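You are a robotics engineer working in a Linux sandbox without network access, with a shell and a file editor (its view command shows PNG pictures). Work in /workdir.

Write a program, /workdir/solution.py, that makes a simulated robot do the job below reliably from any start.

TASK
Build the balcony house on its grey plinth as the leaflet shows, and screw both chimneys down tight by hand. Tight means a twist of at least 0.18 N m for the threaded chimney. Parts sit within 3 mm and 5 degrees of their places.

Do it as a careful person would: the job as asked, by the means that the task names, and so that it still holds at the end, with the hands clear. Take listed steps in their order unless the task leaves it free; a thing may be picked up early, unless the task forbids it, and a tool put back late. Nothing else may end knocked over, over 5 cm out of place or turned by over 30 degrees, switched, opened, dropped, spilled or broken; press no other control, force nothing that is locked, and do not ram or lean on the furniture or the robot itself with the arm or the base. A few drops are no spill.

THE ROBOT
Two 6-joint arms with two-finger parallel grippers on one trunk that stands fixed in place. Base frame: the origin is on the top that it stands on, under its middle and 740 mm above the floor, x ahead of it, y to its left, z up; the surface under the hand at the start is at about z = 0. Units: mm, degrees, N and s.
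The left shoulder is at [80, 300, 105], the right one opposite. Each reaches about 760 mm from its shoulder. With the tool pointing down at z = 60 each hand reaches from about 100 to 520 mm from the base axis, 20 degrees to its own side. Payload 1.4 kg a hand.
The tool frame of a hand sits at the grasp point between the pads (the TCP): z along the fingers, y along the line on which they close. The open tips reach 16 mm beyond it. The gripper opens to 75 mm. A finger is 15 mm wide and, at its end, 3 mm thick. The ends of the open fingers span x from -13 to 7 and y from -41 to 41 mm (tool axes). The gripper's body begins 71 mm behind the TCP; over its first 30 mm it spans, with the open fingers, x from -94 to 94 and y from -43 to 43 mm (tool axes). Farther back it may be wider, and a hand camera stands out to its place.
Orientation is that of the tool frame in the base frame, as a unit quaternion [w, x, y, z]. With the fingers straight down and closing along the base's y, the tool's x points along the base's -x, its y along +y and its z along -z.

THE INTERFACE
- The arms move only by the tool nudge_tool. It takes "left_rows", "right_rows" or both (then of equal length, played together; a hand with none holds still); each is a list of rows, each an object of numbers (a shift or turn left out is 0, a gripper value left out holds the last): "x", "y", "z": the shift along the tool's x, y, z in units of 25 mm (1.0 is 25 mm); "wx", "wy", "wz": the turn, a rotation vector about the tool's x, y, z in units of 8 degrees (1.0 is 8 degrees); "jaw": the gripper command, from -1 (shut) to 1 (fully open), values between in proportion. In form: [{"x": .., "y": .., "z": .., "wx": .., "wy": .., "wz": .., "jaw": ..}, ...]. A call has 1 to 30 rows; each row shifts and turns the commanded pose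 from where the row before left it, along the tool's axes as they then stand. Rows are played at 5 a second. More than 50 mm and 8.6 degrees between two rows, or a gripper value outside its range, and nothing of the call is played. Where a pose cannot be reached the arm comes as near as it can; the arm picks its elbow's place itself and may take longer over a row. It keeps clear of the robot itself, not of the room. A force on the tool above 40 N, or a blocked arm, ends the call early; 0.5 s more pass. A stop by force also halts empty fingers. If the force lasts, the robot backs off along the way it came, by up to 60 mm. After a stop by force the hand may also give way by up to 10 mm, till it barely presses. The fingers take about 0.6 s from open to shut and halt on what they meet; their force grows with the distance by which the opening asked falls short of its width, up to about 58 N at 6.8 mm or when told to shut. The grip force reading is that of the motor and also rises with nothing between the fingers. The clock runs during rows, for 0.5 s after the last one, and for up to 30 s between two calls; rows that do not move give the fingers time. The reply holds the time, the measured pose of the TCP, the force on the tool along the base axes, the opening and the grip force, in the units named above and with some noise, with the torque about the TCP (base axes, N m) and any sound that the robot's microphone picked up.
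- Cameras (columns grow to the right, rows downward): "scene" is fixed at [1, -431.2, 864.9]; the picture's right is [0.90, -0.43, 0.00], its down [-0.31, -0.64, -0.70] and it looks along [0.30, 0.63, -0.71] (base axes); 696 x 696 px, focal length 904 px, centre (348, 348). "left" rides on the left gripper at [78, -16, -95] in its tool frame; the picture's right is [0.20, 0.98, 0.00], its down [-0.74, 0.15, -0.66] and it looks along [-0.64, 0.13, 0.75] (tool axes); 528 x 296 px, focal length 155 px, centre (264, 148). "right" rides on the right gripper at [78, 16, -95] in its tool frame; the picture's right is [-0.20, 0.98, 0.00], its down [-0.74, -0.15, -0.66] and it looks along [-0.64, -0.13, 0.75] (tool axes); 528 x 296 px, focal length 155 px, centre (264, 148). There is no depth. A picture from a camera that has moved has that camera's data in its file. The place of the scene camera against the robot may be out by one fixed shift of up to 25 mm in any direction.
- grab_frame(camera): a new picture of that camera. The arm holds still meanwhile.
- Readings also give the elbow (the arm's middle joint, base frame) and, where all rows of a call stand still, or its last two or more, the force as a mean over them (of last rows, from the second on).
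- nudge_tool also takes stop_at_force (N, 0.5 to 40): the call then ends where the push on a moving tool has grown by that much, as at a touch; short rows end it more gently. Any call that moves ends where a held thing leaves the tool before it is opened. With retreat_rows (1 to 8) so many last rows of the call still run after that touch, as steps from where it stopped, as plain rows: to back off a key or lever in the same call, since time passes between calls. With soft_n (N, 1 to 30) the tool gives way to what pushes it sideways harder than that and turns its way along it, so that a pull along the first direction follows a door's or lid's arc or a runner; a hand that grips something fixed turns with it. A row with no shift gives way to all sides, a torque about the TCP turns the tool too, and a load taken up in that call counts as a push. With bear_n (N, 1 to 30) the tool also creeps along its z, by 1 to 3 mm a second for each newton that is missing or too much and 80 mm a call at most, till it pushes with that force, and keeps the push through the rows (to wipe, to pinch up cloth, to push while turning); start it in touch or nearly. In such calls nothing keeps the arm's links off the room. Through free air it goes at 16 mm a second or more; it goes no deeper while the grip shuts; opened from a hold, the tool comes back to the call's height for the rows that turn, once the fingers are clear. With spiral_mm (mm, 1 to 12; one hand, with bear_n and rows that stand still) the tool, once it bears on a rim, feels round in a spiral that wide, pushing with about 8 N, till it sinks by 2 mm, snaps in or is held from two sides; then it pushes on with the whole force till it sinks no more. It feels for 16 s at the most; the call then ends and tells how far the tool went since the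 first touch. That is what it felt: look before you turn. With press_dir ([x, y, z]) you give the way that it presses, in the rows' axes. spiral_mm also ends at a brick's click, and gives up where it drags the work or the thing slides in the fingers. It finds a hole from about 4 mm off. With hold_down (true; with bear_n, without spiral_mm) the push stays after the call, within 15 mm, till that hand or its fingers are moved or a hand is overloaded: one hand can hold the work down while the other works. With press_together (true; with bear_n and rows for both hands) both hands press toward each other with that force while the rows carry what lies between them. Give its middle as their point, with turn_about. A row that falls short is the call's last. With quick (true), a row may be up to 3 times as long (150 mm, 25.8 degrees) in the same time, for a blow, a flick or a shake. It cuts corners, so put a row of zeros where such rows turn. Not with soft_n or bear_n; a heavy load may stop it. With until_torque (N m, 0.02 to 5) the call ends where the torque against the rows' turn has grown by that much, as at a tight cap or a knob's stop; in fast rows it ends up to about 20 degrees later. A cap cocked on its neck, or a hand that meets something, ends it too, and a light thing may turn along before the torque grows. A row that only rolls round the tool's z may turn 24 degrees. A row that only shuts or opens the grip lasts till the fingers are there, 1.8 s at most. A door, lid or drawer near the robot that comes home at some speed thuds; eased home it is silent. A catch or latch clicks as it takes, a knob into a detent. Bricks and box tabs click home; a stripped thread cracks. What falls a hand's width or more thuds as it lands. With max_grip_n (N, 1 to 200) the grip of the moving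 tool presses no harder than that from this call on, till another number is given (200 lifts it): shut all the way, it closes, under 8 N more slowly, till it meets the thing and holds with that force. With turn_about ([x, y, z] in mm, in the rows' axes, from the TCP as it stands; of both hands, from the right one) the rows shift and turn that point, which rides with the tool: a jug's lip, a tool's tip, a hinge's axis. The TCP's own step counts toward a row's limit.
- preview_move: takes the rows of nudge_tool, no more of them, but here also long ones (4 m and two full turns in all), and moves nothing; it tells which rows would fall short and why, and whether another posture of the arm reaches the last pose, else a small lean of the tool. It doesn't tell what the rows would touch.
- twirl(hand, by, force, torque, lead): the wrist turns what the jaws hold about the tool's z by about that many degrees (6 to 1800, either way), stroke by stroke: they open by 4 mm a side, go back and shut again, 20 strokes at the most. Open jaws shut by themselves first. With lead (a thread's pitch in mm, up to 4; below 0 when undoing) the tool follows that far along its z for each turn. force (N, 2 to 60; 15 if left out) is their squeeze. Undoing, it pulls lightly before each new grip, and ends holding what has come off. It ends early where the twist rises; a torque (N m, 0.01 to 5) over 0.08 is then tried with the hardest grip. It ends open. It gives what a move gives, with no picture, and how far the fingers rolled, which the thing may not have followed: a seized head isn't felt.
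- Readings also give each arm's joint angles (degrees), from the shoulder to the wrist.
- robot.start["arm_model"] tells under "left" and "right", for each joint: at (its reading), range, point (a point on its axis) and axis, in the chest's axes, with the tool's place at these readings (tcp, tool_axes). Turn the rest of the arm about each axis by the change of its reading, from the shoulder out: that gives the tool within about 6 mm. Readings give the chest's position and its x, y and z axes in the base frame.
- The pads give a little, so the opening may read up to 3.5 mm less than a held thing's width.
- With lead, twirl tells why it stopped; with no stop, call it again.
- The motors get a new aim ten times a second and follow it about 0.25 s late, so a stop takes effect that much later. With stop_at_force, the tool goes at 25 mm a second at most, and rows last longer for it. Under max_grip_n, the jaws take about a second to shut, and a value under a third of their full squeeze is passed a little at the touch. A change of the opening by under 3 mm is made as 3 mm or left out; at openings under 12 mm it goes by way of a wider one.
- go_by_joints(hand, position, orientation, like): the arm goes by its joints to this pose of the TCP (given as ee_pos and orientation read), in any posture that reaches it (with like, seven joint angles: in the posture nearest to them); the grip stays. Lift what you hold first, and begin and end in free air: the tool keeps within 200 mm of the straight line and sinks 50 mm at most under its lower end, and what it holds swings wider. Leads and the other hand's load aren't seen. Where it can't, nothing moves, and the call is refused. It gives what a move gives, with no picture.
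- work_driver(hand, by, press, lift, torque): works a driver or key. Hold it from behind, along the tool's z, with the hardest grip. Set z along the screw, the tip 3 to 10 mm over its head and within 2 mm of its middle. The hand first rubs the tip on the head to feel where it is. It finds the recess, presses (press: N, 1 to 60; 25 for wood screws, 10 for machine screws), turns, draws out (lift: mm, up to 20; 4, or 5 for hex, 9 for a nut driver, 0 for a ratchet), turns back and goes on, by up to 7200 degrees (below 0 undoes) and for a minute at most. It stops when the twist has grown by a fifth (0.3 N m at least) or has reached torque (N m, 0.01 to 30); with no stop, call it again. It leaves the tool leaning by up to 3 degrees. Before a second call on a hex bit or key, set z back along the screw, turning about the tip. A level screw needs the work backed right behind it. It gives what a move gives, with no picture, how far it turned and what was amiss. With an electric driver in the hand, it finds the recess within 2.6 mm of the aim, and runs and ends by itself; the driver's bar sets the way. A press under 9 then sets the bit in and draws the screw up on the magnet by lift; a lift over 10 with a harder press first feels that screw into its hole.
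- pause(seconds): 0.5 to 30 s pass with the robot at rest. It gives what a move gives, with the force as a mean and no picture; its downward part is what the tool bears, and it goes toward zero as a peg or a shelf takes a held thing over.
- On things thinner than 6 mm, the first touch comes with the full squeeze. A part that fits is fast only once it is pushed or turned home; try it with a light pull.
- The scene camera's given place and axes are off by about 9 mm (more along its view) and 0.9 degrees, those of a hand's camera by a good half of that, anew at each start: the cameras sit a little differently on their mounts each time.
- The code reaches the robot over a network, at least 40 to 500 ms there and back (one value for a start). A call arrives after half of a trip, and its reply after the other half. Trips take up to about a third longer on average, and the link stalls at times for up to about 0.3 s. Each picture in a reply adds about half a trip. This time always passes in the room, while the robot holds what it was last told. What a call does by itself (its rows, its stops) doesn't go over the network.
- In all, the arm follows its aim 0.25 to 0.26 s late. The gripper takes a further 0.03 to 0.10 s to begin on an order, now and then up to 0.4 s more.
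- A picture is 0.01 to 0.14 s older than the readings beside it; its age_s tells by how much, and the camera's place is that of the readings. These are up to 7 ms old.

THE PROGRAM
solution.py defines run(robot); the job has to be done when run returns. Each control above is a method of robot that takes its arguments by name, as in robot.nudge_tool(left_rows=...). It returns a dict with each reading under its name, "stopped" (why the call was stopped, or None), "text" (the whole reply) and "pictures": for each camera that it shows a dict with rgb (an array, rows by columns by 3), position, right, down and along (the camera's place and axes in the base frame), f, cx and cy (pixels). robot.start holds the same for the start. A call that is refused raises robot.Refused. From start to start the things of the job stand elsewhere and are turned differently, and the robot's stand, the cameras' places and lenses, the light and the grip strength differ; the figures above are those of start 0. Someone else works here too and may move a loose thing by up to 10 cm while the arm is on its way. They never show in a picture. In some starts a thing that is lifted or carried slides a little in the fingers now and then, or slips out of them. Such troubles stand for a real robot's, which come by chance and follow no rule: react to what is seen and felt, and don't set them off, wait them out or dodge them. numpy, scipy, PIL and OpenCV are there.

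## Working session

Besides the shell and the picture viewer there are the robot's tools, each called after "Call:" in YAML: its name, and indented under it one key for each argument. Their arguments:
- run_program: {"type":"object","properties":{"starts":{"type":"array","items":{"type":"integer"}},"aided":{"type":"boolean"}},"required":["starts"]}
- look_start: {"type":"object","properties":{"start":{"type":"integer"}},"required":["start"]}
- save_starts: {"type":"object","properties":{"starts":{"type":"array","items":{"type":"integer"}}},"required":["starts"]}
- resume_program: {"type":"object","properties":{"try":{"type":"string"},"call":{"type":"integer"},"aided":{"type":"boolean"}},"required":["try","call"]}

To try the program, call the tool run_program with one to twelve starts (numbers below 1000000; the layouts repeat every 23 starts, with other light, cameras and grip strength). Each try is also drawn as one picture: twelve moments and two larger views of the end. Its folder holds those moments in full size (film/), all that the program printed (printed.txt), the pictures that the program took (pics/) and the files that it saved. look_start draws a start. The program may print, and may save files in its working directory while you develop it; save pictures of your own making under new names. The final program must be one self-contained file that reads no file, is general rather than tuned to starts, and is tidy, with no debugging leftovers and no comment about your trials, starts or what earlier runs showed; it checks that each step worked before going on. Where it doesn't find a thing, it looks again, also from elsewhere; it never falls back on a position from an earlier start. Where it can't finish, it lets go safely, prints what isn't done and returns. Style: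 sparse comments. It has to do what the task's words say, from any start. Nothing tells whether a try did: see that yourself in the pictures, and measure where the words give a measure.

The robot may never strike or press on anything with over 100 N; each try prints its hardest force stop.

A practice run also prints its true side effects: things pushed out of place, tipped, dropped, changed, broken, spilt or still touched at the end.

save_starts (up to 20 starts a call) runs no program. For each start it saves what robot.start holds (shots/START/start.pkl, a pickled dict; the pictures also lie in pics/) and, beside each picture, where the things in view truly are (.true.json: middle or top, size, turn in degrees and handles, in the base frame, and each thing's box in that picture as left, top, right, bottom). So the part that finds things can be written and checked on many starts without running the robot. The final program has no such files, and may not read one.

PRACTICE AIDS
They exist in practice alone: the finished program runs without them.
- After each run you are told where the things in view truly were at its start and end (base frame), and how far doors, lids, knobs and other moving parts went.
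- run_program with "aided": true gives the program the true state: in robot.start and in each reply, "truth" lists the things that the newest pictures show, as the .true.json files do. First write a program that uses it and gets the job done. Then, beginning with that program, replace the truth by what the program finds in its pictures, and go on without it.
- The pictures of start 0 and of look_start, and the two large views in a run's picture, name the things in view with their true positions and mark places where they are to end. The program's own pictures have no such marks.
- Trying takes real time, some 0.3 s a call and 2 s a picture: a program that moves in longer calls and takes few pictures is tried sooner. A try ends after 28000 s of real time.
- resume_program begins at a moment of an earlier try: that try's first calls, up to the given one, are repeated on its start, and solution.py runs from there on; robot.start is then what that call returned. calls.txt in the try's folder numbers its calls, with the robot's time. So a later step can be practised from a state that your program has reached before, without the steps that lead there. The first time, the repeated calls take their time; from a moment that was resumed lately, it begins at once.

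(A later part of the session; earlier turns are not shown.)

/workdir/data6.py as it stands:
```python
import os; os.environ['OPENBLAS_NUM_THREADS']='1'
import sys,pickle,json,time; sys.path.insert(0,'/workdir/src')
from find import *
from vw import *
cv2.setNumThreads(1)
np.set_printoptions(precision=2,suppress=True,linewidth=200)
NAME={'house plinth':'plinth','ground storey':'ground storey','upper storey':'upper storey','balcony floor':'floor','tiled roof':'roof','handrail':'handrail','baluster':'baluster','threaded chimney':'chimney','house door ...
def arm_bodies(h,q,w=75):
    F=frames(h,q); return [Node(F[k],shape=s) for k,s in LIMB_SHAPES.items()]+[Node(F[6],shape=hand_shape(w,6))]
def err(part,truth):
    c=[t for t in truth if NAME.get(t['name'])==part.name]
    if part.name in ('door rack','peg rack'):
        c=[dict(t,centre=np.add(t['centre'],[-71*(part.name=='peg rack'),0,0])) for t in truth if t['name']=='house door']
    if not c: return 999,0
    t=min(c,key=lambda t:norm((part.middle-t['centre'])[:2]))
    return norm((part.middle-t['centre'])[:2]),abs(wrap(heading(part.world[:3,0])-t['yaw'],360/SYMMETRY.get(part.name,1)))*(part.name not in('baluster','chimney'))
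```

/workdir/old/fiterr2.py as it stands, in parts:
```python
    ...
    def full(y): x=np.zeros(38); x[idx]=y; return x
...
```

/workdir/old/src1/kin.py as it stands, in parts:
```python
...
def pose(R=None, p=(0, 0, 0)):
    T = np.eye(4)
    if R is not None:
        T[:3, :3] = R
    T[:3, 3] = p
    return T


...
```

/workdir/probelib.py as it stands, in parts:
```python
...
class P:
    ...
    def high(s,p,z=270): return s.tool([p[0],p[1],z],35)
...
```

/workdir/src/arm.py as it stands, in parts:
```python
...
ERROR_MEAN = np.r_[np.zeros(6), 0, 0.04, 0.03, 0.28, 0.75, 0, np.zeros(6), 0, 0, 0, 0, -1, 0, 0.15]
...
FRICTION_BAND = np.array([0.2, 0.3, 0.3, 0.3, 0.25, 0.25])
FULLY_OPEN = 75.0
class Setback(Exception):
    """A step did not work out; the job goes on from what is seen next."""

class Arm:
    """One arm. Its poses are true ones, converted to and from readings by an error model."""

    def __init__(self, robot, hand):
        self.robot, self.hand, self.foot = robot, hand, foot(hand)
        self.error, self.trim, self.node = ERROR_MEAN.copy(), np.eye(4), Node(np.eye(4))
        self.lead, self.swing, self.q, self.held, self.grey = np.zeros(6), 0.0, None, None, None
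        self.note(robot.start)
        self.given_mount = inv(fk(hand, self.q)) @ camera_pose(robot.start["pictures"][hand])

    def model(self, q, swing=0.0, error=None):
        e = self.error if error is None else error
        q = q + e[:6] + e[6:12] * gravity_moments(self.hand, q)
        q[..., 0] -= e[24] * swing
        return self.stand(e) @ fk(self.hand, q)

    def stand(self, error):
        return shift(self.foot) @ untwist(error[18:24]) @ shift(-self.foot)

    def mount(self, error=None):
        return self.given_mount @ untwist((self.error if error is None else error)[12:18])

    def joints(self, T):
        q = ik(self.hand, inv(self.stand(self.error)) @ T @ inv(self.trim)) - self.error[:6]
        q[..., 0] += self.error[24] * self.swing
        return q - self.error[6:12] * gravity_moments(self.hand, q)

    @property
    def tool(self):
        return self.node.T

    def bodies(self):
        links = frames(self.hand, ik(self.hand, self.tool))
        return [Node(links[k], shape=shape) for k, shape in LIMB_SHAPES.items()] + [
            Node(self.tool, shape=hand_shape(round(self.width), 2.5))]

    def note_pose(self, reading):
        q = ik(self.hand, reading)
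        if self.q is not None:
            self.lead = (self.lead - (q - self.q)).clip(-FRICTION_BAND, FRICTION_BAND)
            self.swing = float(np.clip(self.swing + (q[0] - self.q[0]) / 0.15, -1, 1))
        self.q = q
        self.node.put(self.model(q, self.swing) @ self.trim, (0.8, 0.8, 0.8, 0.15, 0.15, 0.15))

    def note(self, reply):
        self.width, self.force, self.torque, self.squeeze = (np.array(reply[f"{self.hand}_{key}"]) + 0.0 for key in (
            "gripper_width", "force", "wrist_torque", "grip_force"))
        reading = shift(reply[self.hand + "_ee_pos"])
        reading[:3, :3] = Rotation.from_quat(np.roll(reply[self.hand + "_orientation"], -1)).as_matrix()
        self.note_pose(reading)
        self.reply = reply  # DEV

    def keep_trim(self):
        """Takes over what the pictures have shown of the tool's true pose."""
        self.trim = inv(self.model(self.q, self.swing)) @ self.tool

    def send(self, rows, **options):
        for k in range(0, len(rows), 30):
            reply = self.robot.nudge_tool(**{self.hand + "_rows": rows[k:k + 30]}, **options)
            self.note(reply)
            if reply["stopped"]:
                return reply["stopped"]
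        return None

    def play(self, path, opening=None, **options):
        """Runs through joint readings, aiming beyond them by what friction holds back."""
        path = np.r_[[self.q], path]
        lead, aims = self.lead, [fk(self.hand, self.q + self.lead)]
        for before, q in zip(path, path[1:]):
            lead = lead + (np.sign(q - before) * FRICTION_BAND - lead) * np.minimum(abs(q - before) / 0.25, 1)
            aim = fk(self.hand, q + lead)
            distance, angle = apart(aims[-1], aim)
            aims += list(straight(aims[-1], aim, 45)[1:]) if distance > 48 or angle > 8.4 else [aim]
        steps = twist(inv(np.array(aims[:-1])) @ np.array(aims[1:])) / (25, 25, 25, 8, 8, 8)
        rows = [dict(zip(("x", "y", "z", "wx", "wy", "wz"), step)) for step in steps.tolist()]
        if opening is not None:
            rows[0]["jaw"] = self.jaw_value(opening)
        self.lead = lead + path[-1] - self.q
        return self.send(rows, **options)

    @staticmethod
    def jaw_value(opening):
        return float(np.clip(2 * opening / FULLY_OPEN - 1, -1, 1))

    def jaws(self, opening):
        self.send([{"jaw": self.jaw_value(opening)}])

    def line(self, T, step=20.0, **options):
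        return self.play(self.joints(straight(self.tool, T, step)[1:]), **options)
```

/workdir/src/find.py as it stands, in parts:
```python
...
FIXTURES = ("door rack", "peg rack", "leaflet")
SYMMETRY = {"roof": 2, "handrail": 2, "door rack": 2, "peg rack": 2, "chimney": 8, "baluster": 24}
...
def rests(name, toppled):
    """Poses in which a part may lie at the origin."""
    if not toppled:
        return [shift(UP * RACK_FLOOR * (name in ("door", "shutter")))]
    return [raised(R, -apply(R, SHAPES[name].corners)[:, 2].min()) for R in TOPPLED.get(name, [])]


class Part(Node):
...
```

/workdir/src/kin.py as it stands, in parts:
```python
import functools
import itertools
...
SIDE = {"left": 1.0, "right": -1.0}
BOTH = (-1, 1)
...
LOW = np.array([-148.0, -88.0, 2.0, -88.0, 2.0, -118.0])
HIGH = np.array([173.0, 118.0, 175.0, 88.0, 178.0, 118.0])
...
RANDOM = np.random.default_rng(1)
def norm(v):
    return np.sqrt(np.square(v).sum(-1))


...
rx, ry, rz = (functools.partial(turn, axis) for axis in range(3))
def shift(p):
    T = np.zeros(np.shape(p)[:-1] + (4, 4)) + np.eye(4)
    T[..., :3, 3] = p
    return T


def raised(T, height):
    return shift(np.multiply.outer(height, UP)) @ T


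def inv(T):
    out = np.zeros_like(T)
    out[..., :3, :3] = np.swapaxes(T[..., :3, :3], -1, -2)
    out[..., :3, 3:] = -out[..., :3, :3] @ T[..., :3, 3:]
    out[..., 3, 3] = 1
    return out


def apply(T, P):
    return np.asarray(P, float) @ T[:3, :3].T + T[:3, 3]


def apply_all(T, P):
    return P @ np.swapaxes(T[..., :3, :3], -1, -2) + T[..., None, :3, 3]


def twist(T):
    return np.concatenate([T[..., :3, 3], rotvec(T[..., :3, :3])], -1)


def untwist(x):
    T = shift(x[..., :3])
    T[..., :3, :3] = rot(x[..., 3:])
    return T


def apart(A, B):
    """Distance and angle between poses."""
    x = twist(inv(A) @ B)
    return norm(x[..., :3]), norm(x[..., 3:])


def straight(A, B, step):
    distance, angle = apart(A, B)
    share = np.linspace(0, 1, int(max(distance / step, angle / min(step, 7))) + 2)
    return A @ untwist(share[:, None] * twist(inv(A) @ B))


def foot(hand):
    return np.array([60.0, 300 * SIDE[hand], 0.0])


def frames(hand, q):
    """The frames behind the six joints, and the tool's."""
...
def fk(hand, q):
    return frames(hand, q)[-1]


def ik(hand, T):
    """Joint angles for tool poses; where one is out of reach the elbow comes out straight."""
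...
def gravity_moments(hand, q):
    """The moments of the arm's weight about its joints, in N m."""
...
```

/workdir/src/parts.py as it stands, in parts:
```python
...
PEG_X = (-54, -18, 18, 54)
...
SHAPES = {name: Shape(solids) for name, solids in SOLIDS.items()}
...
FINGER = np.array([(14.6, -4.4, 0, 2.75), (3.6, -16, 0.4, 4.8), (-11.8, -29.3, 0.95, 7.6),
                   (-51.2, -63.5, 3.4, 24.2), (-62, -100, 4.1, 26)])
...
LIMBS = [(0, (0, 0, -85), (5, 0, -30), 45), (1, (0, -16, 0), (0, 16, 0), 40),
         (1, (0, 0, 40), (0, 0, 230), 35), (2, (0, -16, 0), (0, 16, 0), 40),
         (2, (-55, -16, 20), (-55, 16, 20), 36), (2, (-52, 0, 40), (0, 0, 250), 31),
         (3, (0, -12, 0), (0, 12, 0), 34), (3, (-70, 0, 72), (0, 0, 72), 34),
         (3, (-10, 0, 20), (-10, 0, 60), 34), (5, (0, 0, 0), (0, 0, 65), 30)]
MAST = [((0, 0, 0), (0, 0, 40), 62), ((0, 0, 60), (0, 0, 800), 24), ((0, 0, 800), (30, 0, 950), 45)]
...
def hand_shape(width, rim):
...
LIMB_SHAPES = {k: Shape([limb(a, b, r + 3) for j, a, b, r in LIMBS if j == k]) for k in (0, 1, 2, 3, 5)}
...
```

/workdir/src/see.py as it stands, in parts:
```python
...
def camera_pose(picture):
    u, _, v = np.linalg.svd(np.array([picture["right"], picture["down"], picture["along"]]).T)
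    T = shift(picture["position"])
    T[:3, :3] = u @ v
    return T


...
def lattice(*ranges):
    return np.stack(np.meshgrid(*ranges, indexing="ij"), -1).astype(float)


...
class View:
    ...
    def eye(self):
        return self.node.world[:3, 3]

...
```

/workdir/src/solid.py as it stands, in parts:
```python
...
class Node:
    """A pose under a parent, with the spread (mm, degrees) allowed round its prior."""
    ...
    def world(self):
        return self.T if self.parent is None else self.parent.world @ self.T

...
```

View /workdir/v/a.png

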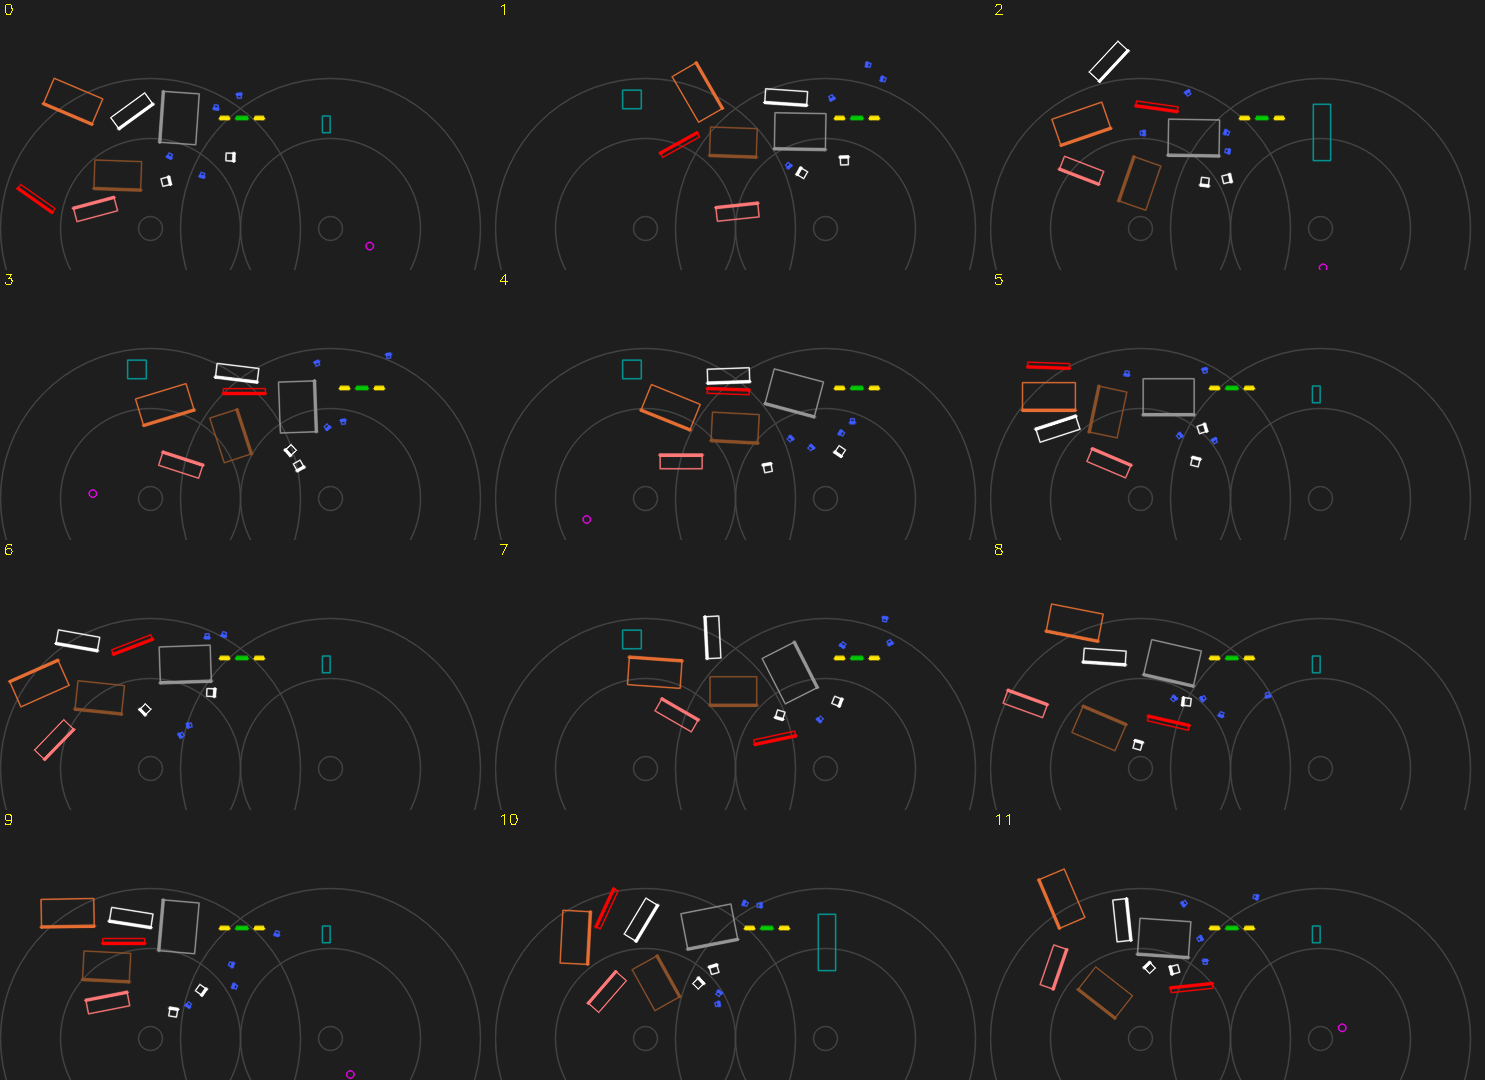

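View /workdir/v/b.png

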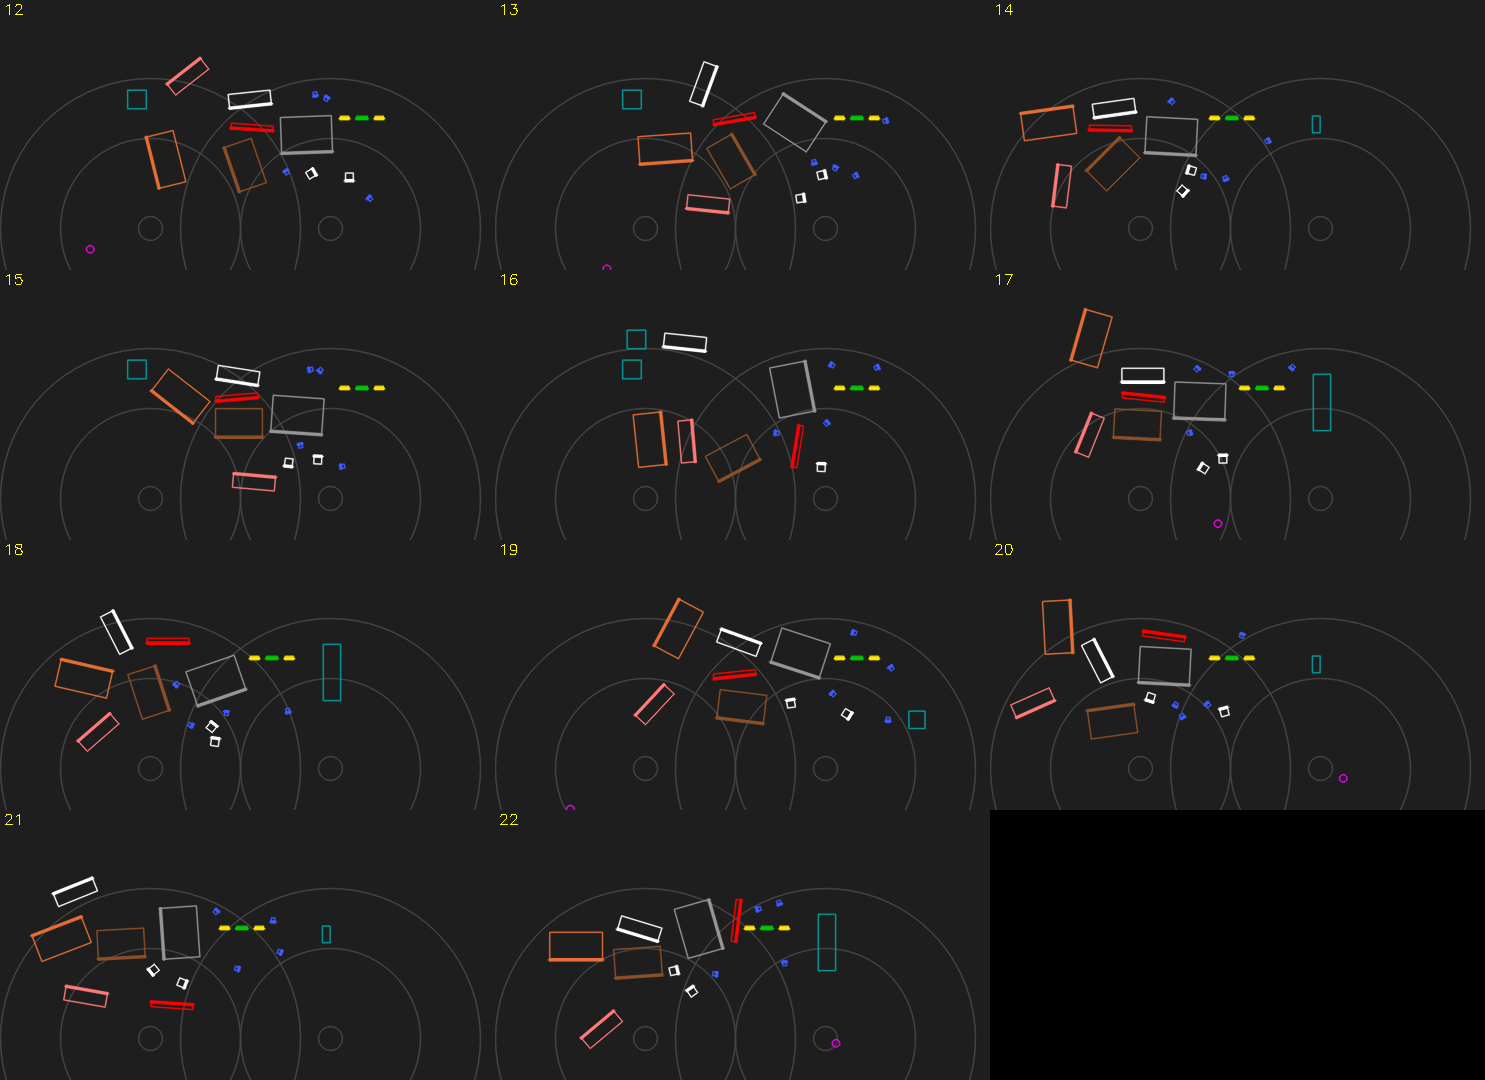

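```bash
cd /workdir && mv src/calib.py old/calib_sift.py && python - <<'E'
import re
s=open('src/arm.py').read()
s=s[:s.index('class Arm:')]+'''class Arm:
    """One arm. Its poses are true ones, converted to and from readings by an error model."""

    def __init__(self, robot, hand):
        self.robot, self.hand, self.foot = robot, hand, foot(hand)
        self.error, self.node = ERROR_MEAN.copy(), Node(np.eye(4))
        self.lead, self.swing, self.q, self.held = np.zeros(6), 0.0, None, None
        self.note(robot.start)
        self.given_mount = inv(fk(hand, self.q)) @ camera_pose(robot.start["pictures"][hand])

    def model(self, q, swing=0.0, error=None):
        e = self.error if error is None else error
        q = q + e[:6] + e[6:12] * gravity_moments(self.hand, q)
        q[..., 0] -= e[24] * swing
        return self.stand(e) @ np.array(frames(self.hand, q))

    def stand(self, error):
        return shift(self.foot) @ untwist(error[18:24]) @ shift(-self.foot)

    def mount(self, error=None):
        return self.given_mount @ untwist((self.error if error is None else error)[12:18])

    def joints(self, T):
        q = ik(self.hand, inv(self.stand(self.error)) @ T) - self.error[:6]
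        q[..., 0] += self.error[24] * self.swing
        return q - self.error[6:12] * gravity_moments(self.hand, q)

    @property
    def tool(self):
        return self.node.T

    def bodies(self):
        links = self.model(self.q)
        return [Node(links[k], shape=shape) for k, shape in LIMB_SHAPES.items()] + [
            Node(self.tool, shape=hand_shape(round(self.width), 2.5))]

    def note_pose(self, reading):
        q = ik(self.hand, reading)
        if self.q is not None:
            self.lead = self.lead - (q - self.q)
            self.swing = float(np.clip(self.swing + (q[0] - self.q[0]) / 0.15, -1, 1))
        self.q = q
        self.node.T = self.model(q, self.swing)[-1]

    def note(self, reply):
        self.width = float(reply[self.hand + "_gripper_width"])
        self.torque = np.array(reply[self.hand + "_wrist_torque"])
        reading = shift(reply[self.hand + "_ee_pos"])
        reading[:3, :3] = Rotation.from_quat(np.roll(reply[self.hand + "_orientation"], -1)).as_matrix()
        self.note_pose(reading)
        self.reply, self.force = reply, np.array(reply[self.hand + "_force"])  # DEV

    def send(self, rows, **options):
        for k in range(0, len(rows), 30):
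            reply = self.robot.nudge_tool(**{self.hand + "_rows": rows[k:k + 30]}, **options)
            self.note(reply)
            if reply["stopped"]:
                self.lead = np.zeros(6)
                return reply["stopped"]
        return None

    def play(self, path, opening=None, ease=False, **options):
        """Runs through joint readings, aiming beyond them by what friction holds back.

        A lag beyond that is kept as the answer to a load, or with ease is given up."""
        path = np.r_[[self.q], path]
        lead = self.lead.clip(-FRICTION_BAND, FRICTION_BAND)
        aims = [fk(self.hand, self.q + (self.lead if ease else lead))]
        for before, q in zip(path, path[1:]):
            lead = lead + (np.sign(q - before) * FRICTION_BAND - lead) * np.minimum(abs(q - before) / 0.25, 1)
            aim = fk(self.hand, q + lead)
            distance, angle = apart(aims[-1], aim)
            aims += list(straight(aims[-1], aim, 45)[1:]) if distance > 48 or angle > 8.4 else [aim]
        steps = twist(inv(np.array(aims[:-1])) @ np.array(aims[1:])) / (25, 25, 25, 8, 8, 8)
        rows = [dict(zip(("x", "y", "z", "wx", "wy", "wz"), step)) for step in steps.tolist()]
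        if opening is not None:
            rows[0]["jaw"] = self.jaw_value(opening)
        self.lead = lead + path[-1] - self.q
        return self.send(rows, **options)

    @staticmethod
    def jaw_value(opening):
        return float(np.clip(2 * opening / FULLY_OPEN - 1, -1, 1))

    def jaws(self, opening, **options):
        self.send([{"jaw": self.jaw_value(opening)}], **options)

    def line(self, T, step=20.0, **options):
        return self.play(self.joints(straight(self.tool, T, step)[1:]), **options)

    def settle(self, T, within=0.7, step=20.0):
        """Goes straight to a pose and works off what friction and load leave over."""
        for _ in range(3):
            if self.line(T, step):
                raise Setback(f"the {self.hand} hand met something")
            distance, angle = apart(self.tool, T)
            if distance < 1.0 + within and angle < 0.2 + within / 2:
                break
        for _ in range(5):
            miss = (T - self.tool)[:3, 3] * (1, 1, 0)
            if not within < norm(miss) < 8:
                break
            self.lead = self.lead + self.joints(shift(miss) @ self.tool) - self.joints(self.tool)
            self.send([dict(zip("xyz", (miss @ self.tool[:3, :3] / 25).tolist()))])
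'''
open('src/arm.py','w').write(s)
s=open('src/parts.py').read()
s=re.sub(r'MAST = .*\n','MAST = [((-12, 0, 0), (-12, 0, 35), 66), ((-15, 0, 60), (-165, 0, 580), 36),\n        ((-155, 0, 600), (-145, 0, 740), 60)]\n',s,1)
open('src/parts.py','w').write(s)
E
cat > src/plan.py <<'E'
from arm import *

# ---------------------------------------------------------------- clearance, grasps and routes

AMPLE = 12.0
CLUTTER_HEIGHT = 62.0
TABLE_RISE = 80.0
FINGER_PLAY = 12.0
LEG_COST = 12.0
# Where the pads may meet on a part: point, closing axis, width, cost.
PINCHES = {
    "plinth": [((68 * k, -32, 42), 1, 8.4, 0) for k in BOTH],
    "ground storey": [((x * k, 1.65, z), 1, 43.3, cost) for k in BOTH
                      for x, z, cost in ((42, 54, 0), (54, 52, 0.5), (54, 40, 0.5))],
    "upper storey": [((0, 0, 54), 1, 46.6, 0)] + [((60 * k, 1.65, z), 1, 43.3, 1) for k in BOTH for z in (40, 55)],
    "door": [((0, 0, 59), 1, 8, 0)],
    "shutter": [((0, 0, 59), 1, 8, 0)],
    "floor": [((x, -37.5, z), 1, 20, abs(x) / 25 + (z - 14.6) / 2) for x in (-36, 0, 36) for z in (14.6, 17.2)],
    "baluster": [((0, 0, 22), 1, 12.6, 0)],
    "handrail": [((x, 0, z), 1, 16, abs(x) / 25 + z - 8) for x in (-36, 0, 36) for z in (8, 10.4)],
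    "roof": [((x, 0, z), 1, 22, abs(x) / 15 + (z - 29.4) / 2) for x in (-22, 0, 22) for z in (29.4, 32)],
    "chimney": [((0, 0, 20), 1, 24.2, 0)],
}
TOPPLED_PINCHES = {
    "ground storey": [((x, y, 35), 2, 70, 2) for x in (-45, 45) for y in (-6, 8)]
    + [((54 * k, 1.65, 16), 1, 43.3, 1) for k in BOTH],
    "upper storey": [((0, y, 36), 2, 72, 2) for y in (-6, 8)] + [((60 * k, 1.65, 16), 1, 43.3, 1) for k in BOTH],
    "door": [((0, y, z), 0, 36, abs(y) / 2) for y in (-6.5, -4, 4, 6.5) for z in (25, 40)],
    "shutter": [((0, y, z), 0, 28, abs(y) / 2) for y in (-6.5, -4, 4, 6.5) for z in (25, 40)],
    "floor": [((70 * k, -37.5, 8.9), 2, 17.8, 2) for k in BOTH],
    "baluster": [((x, 0, 19), 1, 12.6, abs(x) / 2) for x in (-4.2, -2, 2, 4.2)],
    "handrail": [((x, y, 5.4), 2, 10.8, 1 + abs(x) / 25) for x in (-36, 0, 36) for y in (-2.5, 2.5)],
    "roof": [((75 * k, 0, 18), 2, 36, 2) for k in BOTH],
    "chimney": [((0, 0, 14), 1, 20.2, 1)],
}
HULL_CUTS = {"plinth": range(6), "floor": (0, 1, 2), "roof": (0, 1, 2), "baluster": (0, 5, 6)}


def hulls(name, T):
    """A thing as rounded boxes: frame, half sizes, radius."""
    if name == "leaflet":
        return [(T @ shift((0, -29, 132)) @ rx(-27) @ shift((0, 20, 0)), np.array([210, 20, 150]), 4)]
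    shape, cuts = SHAPES[name], HULL_CUTS.get(name, (0, None))
    bounds = [(shape.low[a:b].min(0), shape.high[a:b].max(0)) for a, b in zip(cuts, cuts[1:])]
    return [(T @ shift((low + high) / 2), (high - low) / 2, 0) for low, high in bounds]


def capsule(T, a, b, radius):
    a, b = apply(T, [a, b])
    frame = shift((a + b) / 2)
    frame[:3, :3] = np.linalg.svd([b - a])[2].T
    return frame, np.array([norm(b - a) / 2, 0, 0]), radius


@functools.cache
def skin(name):
    points = []
    for T, half, _ in hulls(name, np.eye(4)):
        grid = lattice(*(np.linspace(-h, h, int(h / 8) + 2) for h in half)).reshape(-1, 3)
        points.append(apply(T, grid[np.isclose(abs(grid), half).any(1)]))
    return np.concatenate(points)


def gaps(points, radii, obstacles, enough=AMPLE):
    """For each row of spheres, the least clearance from the obstacles."""
    flat = np.ascontiguousarray(points.reshape(-1, 3).T, np.float32)
    r = np.broadcast_to(np.float32(radii), points.shape[:-1]).ravel()
    least = np.full(len(r), enough, float)
    for T, half, radius in obstacles:
        reach = np.float32(abs(T[:3, :3]) @ half + radius + enough)
        near = np.nonzero(abs(flat[1] - np.float32(T[1, 3])) - r < reach[1])[0]
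        for axis in (0, 2):
            near = near[abs(flat[axis, near] - T[axis, 3]) - r[near] < reach[axis]]
        if len(near):
            out = abs((flat[:, near].T - T[:3, 3]) @ T[:3, :3]) - half
            gap = norm(out.clip(0)) + out.max(1).clip(None, 0) - radius - r[near]
            least[near] = np.minimum(least[near], gap)
    return least.reshape(points.shape[:-1]).min(-1)


def beads(a, b, radius, spacing=None):
    count = int(norm(np.subtract(a, b)) / (spacing or 1.3 * radius)) + 2
    return np.c_[np.linspace(a, b, count), np.full(count, radius)]


@functools.cache
def hand_spheres(hand):
    """Centres, radii with a margin, and the way in which each moves with the jaws."""
    finger = []
    for z in (14.5, 9, 2, -7, -18, -32, -48, -59):
        x, inner, outer = (np.interp(-z, -FINGER[:, 0], FINGER[:, k]) for k in (1, 2, 3))
        r, y = (outer - inner) / 2, (outer + inner) / 2
        finger.append(beads((x - 1 + r, y, z), (7 - r, y, z), r + 0.5 + (14.5 - z) / 25, 5 + 2 * r))
    finger = np.concatenate(finger)
    y = -20 * SIDE[hand]
    body = np.concatenate([beads((-86, k, -78), (-8, k, -78), 21) for k in (-26, 0, 26)] + [
        beads((80, y, -106), (88, y, -122), 25), beads((15, y / 2, -123), (60, y, -123), 19)])
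    spheres = np.r_[finger, finger * (1, -1, 1, 1), body]
    return spheres[:, :3], spheres[:, 3], np.repeat([0.5, -0.5, 0], [len(finger), len(finger), len(body)])


def hand_points(hand, opening):
    centres, radii, side = hand_spheres(hand)
    return centres + np.multiply.outer(opening, side)[..., None] * (0, 1, 0), radii


LIMB_SPHERES = [(k, beads(a, b, r + 7)) for k, a, b, r in LIMBS[2:]]


def opening_for(width):
    return np.minimum(width + FINGER_PLAY, FULLY_OPEN)


@functools.cache
def grasps(name, toppled=False):
    """Tool poses in a part's frame, with their widths and costs."""
    found = []
    for point, axis, width, cost in PINCHES[name] + (TOPPLED_PINCHES[name] if toppled else []):
        across = (rz(90), np.eye(4), rx(90))[axis]
        for flip, lean in itertools.product((0, 180), range(-180, 180, 15) if toppled else range(-42, 71, 7)):
            T = shift(point) @ across @ rz(flip) @ ry(180 - lean) @ shift((0, 0, -9.5))
            points, radii = hand_points("left", opening_for(width))
            if not (flip and name in SYMMETRY and not toppled) and gaps(
                    apply(T, points)[None], radii, hulls(name, np.eye(4)))[0] > 0:
                found.append((T, width, cost + (0 if toppled else abs(lean) / 30)))
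    return tuple(np.array(column) for column in zip(*found))


def twins(name):
    """The turns that leave a part looking the same."""
    turns = rz(np.linspace(0, 360, SYMMETRY.get(name, 1), endpoint=False))
    return turns


class Room:
    """The things on the table and the two arms, and ways to move among them."""

    def __init__(self, robot):
        self.robot, self.arms = robot, [Arm(robot, hand) for hand in SIDE]
        self.parts, self.reserved, self.strip = [], [], None
        self.unknown_height = 228.0

    def named(self, name):
        return [part for part in self.parts if part.name == name]

    def loose(self):
        return [p for p in self.parts if p.parent is None and p.name not in FIXTURES + ("plinth",)]

    def things(self, without=()):
        return [hull for p in self.parts if p not in without for hull in hulls(p.name, p.world)] + [
            capsule(np.eye(4), *piece) for piece in MAST]

    def obstacles(self, arm, without=()):
        other = self.arms[arm is self.arms[0]]
        links = other.model(other.q)
        return self.things([*without, arm.held]) + [capsule(links[k], *rest) for k, *rest in LIMBS] + [
            (links[-1] @ shift((0, 0, -60)), np.array([100, 55, 76]), 5)]

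    def clearance(self, arm, q, opening, obstacles, ground=0.0, load=None):
        links = arm.model(q)
        points, radii = hand_points(arm.hand, opening)
        if load is not None:
            points, radii = np.r_[points, load], np.r_[radii, np.full(len(load), 4.0)]
        points = apply_all(links[-1], points)
        shoulder = [capsule(np.eye(4), *piece[1:]) for piece in LIMBS[1:3]]
        own = np.minimum(gaps(apply_all(inv(links[1]), points), radii, shoulder),
                         gaps(points, radii, [capsule(shift(arm.foot), (0, 0, 0), (0, 0, 70), 52)]))
        points = np.concatenate([points] + [apply_all(links[k], s[:, :3]) for k, s in LIMB_SPHERES[::-1]], 1)
        radii = np.concatenate([radii] + [s[:, 3] for _, s in LIMB_SPHERES[::-1]])
        height = (points[..., 2] - radii)[:, :-len(LIMB_SPHERES[0][1])].min(1) - ground
        height = height if ground else np.where(height > 0, AMPLE, height)
        return np.min([own, height, gaps(points, radii, obstacles)], 0)

    def strain(self, arm, tools, opening, obstacles, rise=0.0):
        """The cost of coming down on tool poses from a height; infinite where it can't be done."""
        opening = np.broadcast_to(opening, tools.shape[:-2]).ravel()
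        flat, cost = tools.reshape(-1, 4, 4), np.zeros(opening.shape)
        for height in {0.0, rise}:
            q = arm.joints(raised(flat, height))
            spare = np.minimum(q - LOW - (0, 0, 28, 0, 8, 0), HIGH - q - (0, 0, 0, 0, 8, 0)).min(1)
            cost = np.maximum(cost, np.where(spare > 0, 6 / (spare.clip(0) + 2), np.inf))
        least = np.full(len(flat), AMPLE)
        for height in np.linspace(0, rise, math.ceil(rise / 28) + 1):
            alive = np.nonzero((cost < np.inf) & (least > 0))[0]
            for k in range(0, len(alive), 1000):
                i = alive[k:k + 1000]
                q = arm.joints(raised(flat[i], height))
                least[i] = np.minimum(least[i], self.clearance(arm, q, opening[i], obstacles))
        return np.where(least > 0, cost + 8 / (least.clip(0) + 2), np.inf).reshape(tools.shape[:-2])

    def route(self, arm, goal, opening=None):
        """A free way through joint space, with less room asked for near its ends."""
        obstacles, opening = self.obstacles(arm), max(arm.width, opening or 0)
        load = apply(arm.held.T, skin(arm.held.name)) if arm.held else None

        def room(q):
            return self.clearance(arm, q, opening, obstacles, self.unknown_height, load)

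        def leg(a, b, mm, degrees):
            T = fk(arm.hand, np.linspace(a, b, 7))
            distance, angle = apart(T[:-1], T[1:])
            return np.linspace(a, b, int(6 * max(distance.max() / mm, angle.max() / degrees)) + 2)

        def free(a, b):
            q = leg(a, b, 14, 6)
            need = (at_ends - 1.5 + 0.6 * norm(q[:, None] - ends)).min(1).clip(None, AMPLE - 0.1)
            return (room(q) >= need).all()

        ends = np.array([arm.q, goal])
        at_ends = room(ends)
        trees, link = ([[ends[0]]], [[ends[1]]]), list(ends) if free(*ends) else None
        for k in range(0 if link else 500):
            mine, theirs = trees[k % 2], trees[1 - k % 2]
            branch = mine[RANDOM.integers(len(mine))]
            step = (RANDOM.normal(size=6) * (0.6, 0.6, 0.7, 0.9, 0.6, 1) - (0, 0.5, 0.4, 0, 0, 0)) * min(9 + k / 2, 30)
            via = (branch[-1] + step + (theirs[0][0] - branch[-1]) * RANDOM.uniform(0, 1, 6) ** 2)
            via = via.clip(np.maximum(LOW, (-120, -45, 30, -80, 10, -180)), HIGH - 2)
            if room(via[None])[0] < AMPLE - 0.1 or not free(branch[-1], via):
                continue
            mine.append(branch + [via])
            near = sorted(theirs, key=lambda b: norm(b[-1] - via) + 15 * len(b))[:3]
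            joined = next((mine[-1] + b[::-1] for b in near if free(via, b[-1])), None)
            if joined:
                link = joined[::-1] if k % 2 else joined
                break
        if link is None:
            raise Setback(f"no free way for the {arm.hand} arm")
        for k in range(len(link) - 2, 0, -1):
            if free(link[k - 1], link[k + 1]):
                del link[k]
        return np.concatenate([leg(a, b, 32, 7.5) for a, b in zip(link, link[1:])])[1:]

    def travel(self, arm, goal, opening=None):
        if arm.play(self.route(arm, goal, opening), opening) or abs(arm.q - goal).max() > 6:
            raise Setback(f"the {arm.hand} arm was held up on its way")

    def rest_joints(self, arm, outward=70.0):
        return arm.joints(shift(arm.foot) @ rz(outward * SIDE[arm.hand]) @ shift((290, 0, 285)) @ ry(145))

    def park(self, arm):
        if abs(arm.q - self.rest_joints(arm)).max() > 5:
            self.travel(arm, self.rest_joints(arm))

    def use(self, arm):
        self.park(self.arms[arm is self.arms[0]])
        return arm

    def free_places(self, part, count, toppled=False):
        """Random poses on the kit's strip of the table with room all round."""
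        ways = [np.eye(4)] * 2 + (rests(part.name, True) if toppled else [])
        ways = np.array(ways)[RANDOM.integers(len(ways), size=1500)]
        xy = RANDOM.uniform(*self.strip, (len(ways), 2))
        poses = shift(np.c_[xy, np.zeros(len(xy))]) @ rz(RANDOM.uniform(0, 360, len(xy))) @ ways
        points = apply_all(poses, skin(part.name))
        feet = [(shift(arm.foot), np.array([42, 100, 20]), 0) for arm in self.arms]
        gap = gaps(points, 0, self.things([part]) + self.reserved + feet, 30)
        gap *= ((points[..., :2] > self.strip[0]) & (points[..., :2] < self.strip[1])).all((1, 2))
        best = np.argsort(-gap - RANDOM.uniform(0, 15, len(gap)))
        best = best[gap[best] > 12][:count]
        return poses[best], (30 - gap[best]) / 6

    def reach_costs(self, part, poses, rise, toppled, without=()):
        """Costs by pose, arm, grasp and twin turn of handling a part at these poses."""
        tools, widths, costs = grasps(part.name, toppled)
        tools = poses[:, None, None] @ twins(part.name) @ tools[:, None]
        return np.stack([self.strain(arm, tools, opening_for(widths)[:, None], self.things([part, *without]), rise)
                         for arm in self.arms], 1) + costs[:, None] / 2

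    def blocker(self, part, pose, rise, toppled):
        """A loose part that keeps the hands from a pose."""
        near = sorted((p for p in self.loose() if p is not part), key=lambda p: norm(p.middle - pose[:3, 3]))
        for k, other in enumerate(near):
            if self.reach_costs(part, pose[None], rise, toppled, near[:k + 1]).min() < np.inf:
                return other
        raise Setback(f"neither hand can get at the {part.name} or its place")

    def next_leg(self, part, goal=None, rise=0.0, depth=0):
        """The next carry that brings a part nearer to its goal, or with none out of the way."""
        toppled = part.world[2, 2] < 0.9
        tools, widths, _ = grasps(part.name, toppled)
        ends = [(part.world, TABLE_RISE)] + ([] if goal is None else [(goal, rise)])
        costs = np.concatenate([self.reach_costs(part, T[None], up, toppled) for T, up in ends])
        for cost, (T, up) in zip(costs, ends):
            if cost.min() == np.inf and depth < 3:
                return self.next_leg(self.blocker(part, T, up, toppled), depth=depth + 1)
        poses, crowding = np.array([T for T, _ in ends]), np.zeros(len(ends))
        for batch in range(12):
            best = costs.min(3).reshape(len(poses), -1)
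            legs = np.array([(best + row).min(1) for row in best]) + LEG_COST + crowding
            legs[:, 0] = np.inf
            done = np.arange(len(poses)) == 1 if goal is not None else poses[:, 2, 2] > (-2 if batch > 2 else 0.9)
            to_go = np.where(done, 0, np.inf)
            for _ in range(4):
                to_go = np.minimum(to_go, (legs + to_go).min(1))
            if to_go[0] < LEG_COST * (2.0 + 0.45 * batch):
                stop = (legs[0] + to_go).argmin()
                a, g = divmod((best[0] + best[stop]).argmin(), len(tools))
                first, last = (twins(part.name)[costs[k, a, g].argmin()] for k in (0, stop))
                self.dbg = batch, to_go[0]  # DEV
                return Leg(part, self.arms[a], first, tools[g], widths[g], poses[stop], last,
                           goal is not None and stop == 1)
            more, crowded = self.free_places(part, np.clip(5000 // costs[0, 0].size, 6, 60), toppled)
            poses, crowding = np.r_[poses, more], np.r_[crowding, crowded]
            costs = np.r_[costs, self.reach_costs(part, more, TABLE_RISE, toppled)]
        raise Setback(f"found no way to bring the {part.name} to its place")


Leg = collections.namedtuple("Leg", "part arm twin grasp width place last_twin final")
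E
sed -i 's/^import functools/import collections\nimport functools/' src/kin.py
cat > dry.py <<'E'
import os; os.environ['OPENBLAS_NUM_THREADS']='1'
import sys,pickle,json,time; sys.path.insert(0,'/workdir/src')
from plan import *
from lay import things
from data6 import NAME
np.set_printoptions(precision=1,suppress=True,linewidth=200)
class Fake:
    def __init__(s,st): s.start=pickle.load(open(f'/workdir/shots/{st}/start.pkl','rb'))
def populate(R,st):
    for t in things(st):
        n=NAME.get(t['name'])
        if not n: continue
        T=shift([*t['centre'][:2],0])@rz(t['yaw'])@rests(n,False)[0]
        if n=='baluster' and t['centre'][2]<12: T=shift([*t['centre'][:2],0])@rz(t['yaw'])@rests(n,True)[0]@shift([0,0,-20])
        R.parts.append(Part(n,T))
        if n=='door':
            R.parts+= [Part('door rack',shift([*t['centre'][:2],0])@rz(-90)),Part('peg rack',shift([t['centre'][0]-71,t['centre'][1],0])@rz(-90))]
SE=[("ground storey",(0,27.7,19.7),192.3),("door",(0,12.45,24.4+15),50),("floor",(0,5.5,89.7),122.3),("upper storey",(0,27.7,96.5),115.5),("shutter",(30,12.45,101.2+18),50),("shutter",(-30,12.45,101.2+18),50)]+[("baluster",(x,-32,97.5),10) for x in PEG_X[::-1]]+[("handrail",(0,-32,129.5),7.4),("roof",(0,28,168.5),43.5),("chimney",(45,28,204.5),7.5),("chimney",(-45,28,204.5),7.5)]
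if __name__=='__main__':
    print({n:len(grasps(n)[0]) for n in PINCHES},{n:len(grasps(n,True)[0]) for n in TOPPLED_PINCHES})
    for r,dy in eval(sys.argv[1]):
        R=Room(Fake(0)); H=shift(foot('left'))@shift([r,0,0])@rz(dy); R.parts=[Part('plinth',H)]; out=[]
        for n,p,e in SE:
            part=Part(n,H@shift(p)); c=R.reach_costs(part,part.world[None],e+18,False)[0,0]
            g,k=np.unravel_index(c.argmin(),c.shape); G=twins(n)[k]@grasps(n)[0][g]
            L=np.degrees(np.arccos(-grasps(n)[0][c.min(1)<np.inf][:,2,2]))
            out.append(f"{n[:3]} {(c<np.inf).sum()} c{c.min():.1f} "+(f"L{L.min():.0f}-{L.max():.0f}/{np.degrees(np.arccos(-G[2,2])):.0f} x{apply(G,[0,0,9.5])[0]:.0f}" if len(L) else ''))
            if n in('door','shutter'): part.T=raised(part.T,-16)
            R.parts.append(part)
        print(r,dy,' | '.join(out))
E
time python dry.py "[(260,0),(290,0),(320,0),(350,0),(380,0),(420,0),(460,0),(340,15),(340,-15),(340,30),(340,-30),(340,-45),(340,-60),(340,-90)]"
```

```text
{'plinth': 46, 'ground storey': 162, 'upper storey': 134, 'door': 34, 'shutter': 34, 'floor': 124, 'baluster': 17, 'handrail': 100, 'roof': 62, 'chimney': 17} {'ground storey': 382, 'upper storey': 268, 'door': 432, 'shutter': 432, 'floor': 118, 'baluster': 240, 'handrail': 476, 'roof': 122, 'chimney': 96}
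260 0 gro 0 cinf  | doo 0 cinf  | flo 22 c2.2 L21-70/35 x0 | upp 9 c2.2 L28-70/42 x-60 | shu 3 c4.3 L42-56/42 x0 | shu 0 cinf  | bal 78 c1.9 L0-70/7 x0 | bal 77 c1.9 L0-70/7 x0 | bal 82 c1.9 L0-70/7 x0 | bal 83 c1.9 L0-70/7 x0 | han 50 c1.5 L0-70/14 x0 | roo 21 c2.2 L28-70/42 x0 | chi 21 c1.4 L21-70/35 x0 | chi 14 c1.5 L28-70/42 x0
290 0 gro 2 c2.4 L63-70/63 x-42 | doo 0 cinf  | flo 24 c2.2 L21-70/35 x0 | upp 11 c2.1 L28-70/42 x-60 | shu 3 c4.3 L42-56/42 x0 | shu 0 cinf  | bal 70 c2.0 L0-70/7 x0 | bal 75 c1.9 L0-70/7 x0 | bal 81 c1.9 L0-70/7 x0 | bal 89 c1.9 L0-70/7 x0 | han 50 c1.5 L0-70/14 x0 | roo 21 c2.1 L28-70/35 x0 | chi 21 c1.4 L21-70/35 x0 | chi 22 c1.5 L21-70/35 x0
320 0 gro 7 c2.1 L56-70/63 x-42 | doo 0 cinf  | flo 23 c2.2 L21-70/35 x0 | upp 17 c2.0 L28-70/42 x-60 | shu 3 c4.3 L42-56/42 x0 | shu 0 cinf  | bal 60 c2.0 L0-70/14 x0 | bal 68 c1.9 L0-70/7 x0 | bal 79 c1.9 L0-70/7 x0 | bal 91 c1.9 L0-70/7 x0 | han 48 c1.5 L7-70/14 x0 | roo 21 c2.1 L28-70/35 x0 | chi 19 c1.4 L28-70/35 x0 | chi 24 c1.5 L21-70/35 x0
350 0 gro 7 c2.0 L56-70/63 x-42 | doo 0 cinf  | flo 22 c2.1 L21-70/35 x0 | upp 16 c2.0 L28-70/42 x-60 | shu 3 c4.3 L42-56/42 x0 | shu 0 cinf  | bal 46 c2.1 L7-70/28 x-0 | bal 61 c2.0 L0-70/14 x0 | bal 74 c1.9 L0-70/7 x0 | bal 89 c1.9 L0-70/7 x0 | han 46 c1.5 L7-70/14 x0 | roo 21 c2.1 L28-70/35 x0 | chi 18 c1.4 L28-70/35 x0 | chi 24 c1.4 L21-70/35 x0
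380 0 gro 7 c1.9 L56-70/63 x-42 | doo 0 cinf  | flo 22 c2.2 L21-70/35 x0 | upp 15 c2.0 L28-70/42 x-60 | shu 3 c4.3 L42-56/42 x0 | shu 0 cinf  | bal 35 c2.1 L14-70/28 x-0 | bal 48 c2.1 L7-70/28 x-0 | bal 66 c2.0 L0-70/14 x0 | bal 88 c1.9 L0-70/7 x0 | han 44 c1.6 L7-70/21 x0 | roo 21 c2.1 L28-70/42 x0 | chi 15 c1.5 L28-70/42 x0 | chi 24 c1.4 L21-70/35 x0
420 0 gro 7 c1.8 L56-70/63 x-42 | doo 0 cinf  | flo 20 c2.2 L28-70/42 x0 | upp 14 c2.0 L28-70/42 x-60 | shu 3 c4.3 L42-56/42 x0 | shu 0 cinf  | bal 32 c2.1 L21-70/28 x-0 | bal 35 c2.1 L14-70/28 x-0 | bal 48 c2.1 L7-70/28 x-0 | bal 75 c2.0 L0-70/14 x0 | han 40 c1.7 L14-70/21 x0 | roo 19 c2.1 L28-70/42 x0 | chi 12 c1.5 L35-70/42 x0 | chi 22 c1.4 L28-70/35 x0
460 0 gro 7 c1.8 L56-70/63 x-42 | doo 0 cinf  | flo 18 c2.2 L28-70/42 x0 | upp 13 c2.0 L35-70/42 x-60 | shu 3 c4.4 L42-56/42 x0 | shu 0 cinf  | bal 24 c2.2 L28-70/35 x0 | bal 32 c2.1 L21-70/28 x-0 | bal 35 c2.1 L14-70/28 x-0 | bal 56 c2.0 L7-70/35 x0 | han 36 c1.8 L14-70/28 x0 | roo 16 c2.1 L35-70/42 x0 | chi 8 c1.6 L42-70/49 x0 | chi 18 c1.4 L28-70/35 x0
340 15 gro 7 c2.0 L56-70/63 x-42 | doo 0 cinf  | flo 22 c2.2 L21-70/35 x0 | upp 17 c2.0 L28-70/42 x-60 | shu 3 c4.3 L42-56/42 x0 | shu 0 cinf  | bal 42 c2.1 L7-70/14 x0 | bal 58 c2.0 L0-70/14 x0 | bal 69 c1.9 L0-70/7 x0 | bal 84 c1.9 L0-70/7 x0 | han 46 c1.6 L7-70/14 x0 | roo 21 c2.1 L28-70/35 x0 | chi 18 c1.4 L28-70/35 x0 | chi 21 c1.5 L21-70/35 x0
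340 -15 gro 7 c1.9 L56-70/63 x-42 | doo 0 cinf  | flo 23 c2.2 L21-70/35 x0 | upp 15 c2.1 L28-70/42 x-60 | shu 3 c4.3 L42-56/42 x0 | shu 0 cinf  | bal 62 c2.0 L0-70/28 x-0 | bal 69 c2.0 L0-70/7 x0 | bal 83 c1.9 L0-70/7 x0 | bal 95 c1.9 L0-70/7 x0 | han 48 c1.5 L7-70/14 x0 | roo 21 c2.1 L28-70/42 x0 | chi 15 c1.5 L28-70/35 x0 | chi 14 c1.5 L28-70/35 x0
340 30 gro 7 c1.9 L56-70/63 x-42 | doo 0 cinf  | flo 21 c2.2 L28-70/42 x0 | upp 14 c2.1 L35-70/42 x-60 | shu 3 c4.4 L42-56/42 x0 | shu 0 cinf  | bal 41 c2.0 L7-70/14 x0 | bal 50 c2.0 L0-70/14 x0 | bal 59 c2.0 L0-70/7 x0 | bal 79 c1.9 L0-70/7 x0 | han 46 c1.6 L7-70/14 x0 | roo 21 c2.2 L28-70/42 x0 | chi 11 c1.5 L28-70/35 x0 | chi 15 c1.5 L21-70/35 x0
340 -30 gro 7 c1.8 L56-70/63 x-42 | doo 0 cinf  | flo 21 c2.2 L28-70/42 x0 | upp 12 c2.2 L35-70/49 x-60 | shu 3 c4.4 L42-56/42 x0 | shu 0 cinf  | bal 72 c2.0 L0-70/28 x-0 | bal 74 c2.0 L0-70/7 x0 | bal 85 c1.9 L0-70/7 x0 | bal 99 c1.9 L0-70/7 x0 | han 48 c1.5 L7-70/14 x0 | roo 18 c2.2 L35-70/42 x0 | chi 16 c1.5 L28-70/35 x0 | chi 24 c1.5 L21-70/35 x0
340 -45 gro 8 c2.0 L42-70/63 x-42 | doo 0 cinf  | flo 24 c2.3 L28-70/42 x0 | upp 9 c2.6 L42-70/63 x-60 | shu 3 c4.5 L42-56/42 x0 | shu 0 cinf  | bal 80 c2.0 L0-70/28 x-0 | bal 81 c1.9 L0-70/7 x-0 | bal 87 c1.9 L0-70/7 x-0 | bal 101 c1.9 L0-70/0 x0 | han 57 c1.6 L0-70/14 x0 | roo 21 c2.4 L28-70/49 x0 | chi 16 c1.5 L28-70/35 x0 | chi 22 c1.5 L21-70/35 x0
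340 -60 gro 0 cinf  | doo 0 cinf  | flo 15 c2.8 L28-70/63 x0 | upp 1 c5.8 L70-70/70 x0 | shu 3 c4.7 L42-56/56 x0 | shu 0 cinf  | bal 88 c2.0 L0-70/7 x0 | bal 79 c1.9 L0-70/7 x0 | bal 87 c1.9 L0-70/7 x0 | bal 101 c2.0 L0-70/28 x0 | han 72 c1.7 L0-70/14 x0 | roo 5 c3.1 L56-70/70 x0 | chi 18 c1.5 L28-70/35 x0 | chi 14 c1.5 L28-70/35 x0
340 -90 gro 0 cinf  | doo 0 cinf  | flo 0 cinf  | upp 0 cinf  | shu 0 cinf  | shu 0 cinf  | bal 117 c1.9 L0-70/14 x0 | bal 93 c2.0 L0-70/14 x0 | bal 94 c1.9 L0-70/7 x0 | bal 95 c1.9 L0-70/7 x0 | han 44 c2.9 L0-28/0 x0 | roo 0 cinf  | chi 21 c1.5 L28-70/35 x0 | chi 21 c1.5 L28-70/35 x0<stdin>:110: DeprecationWarning: 'count' is passed as positional argument

real	0m3.113s
user	0m2.775s
sys	0m0.101s
```

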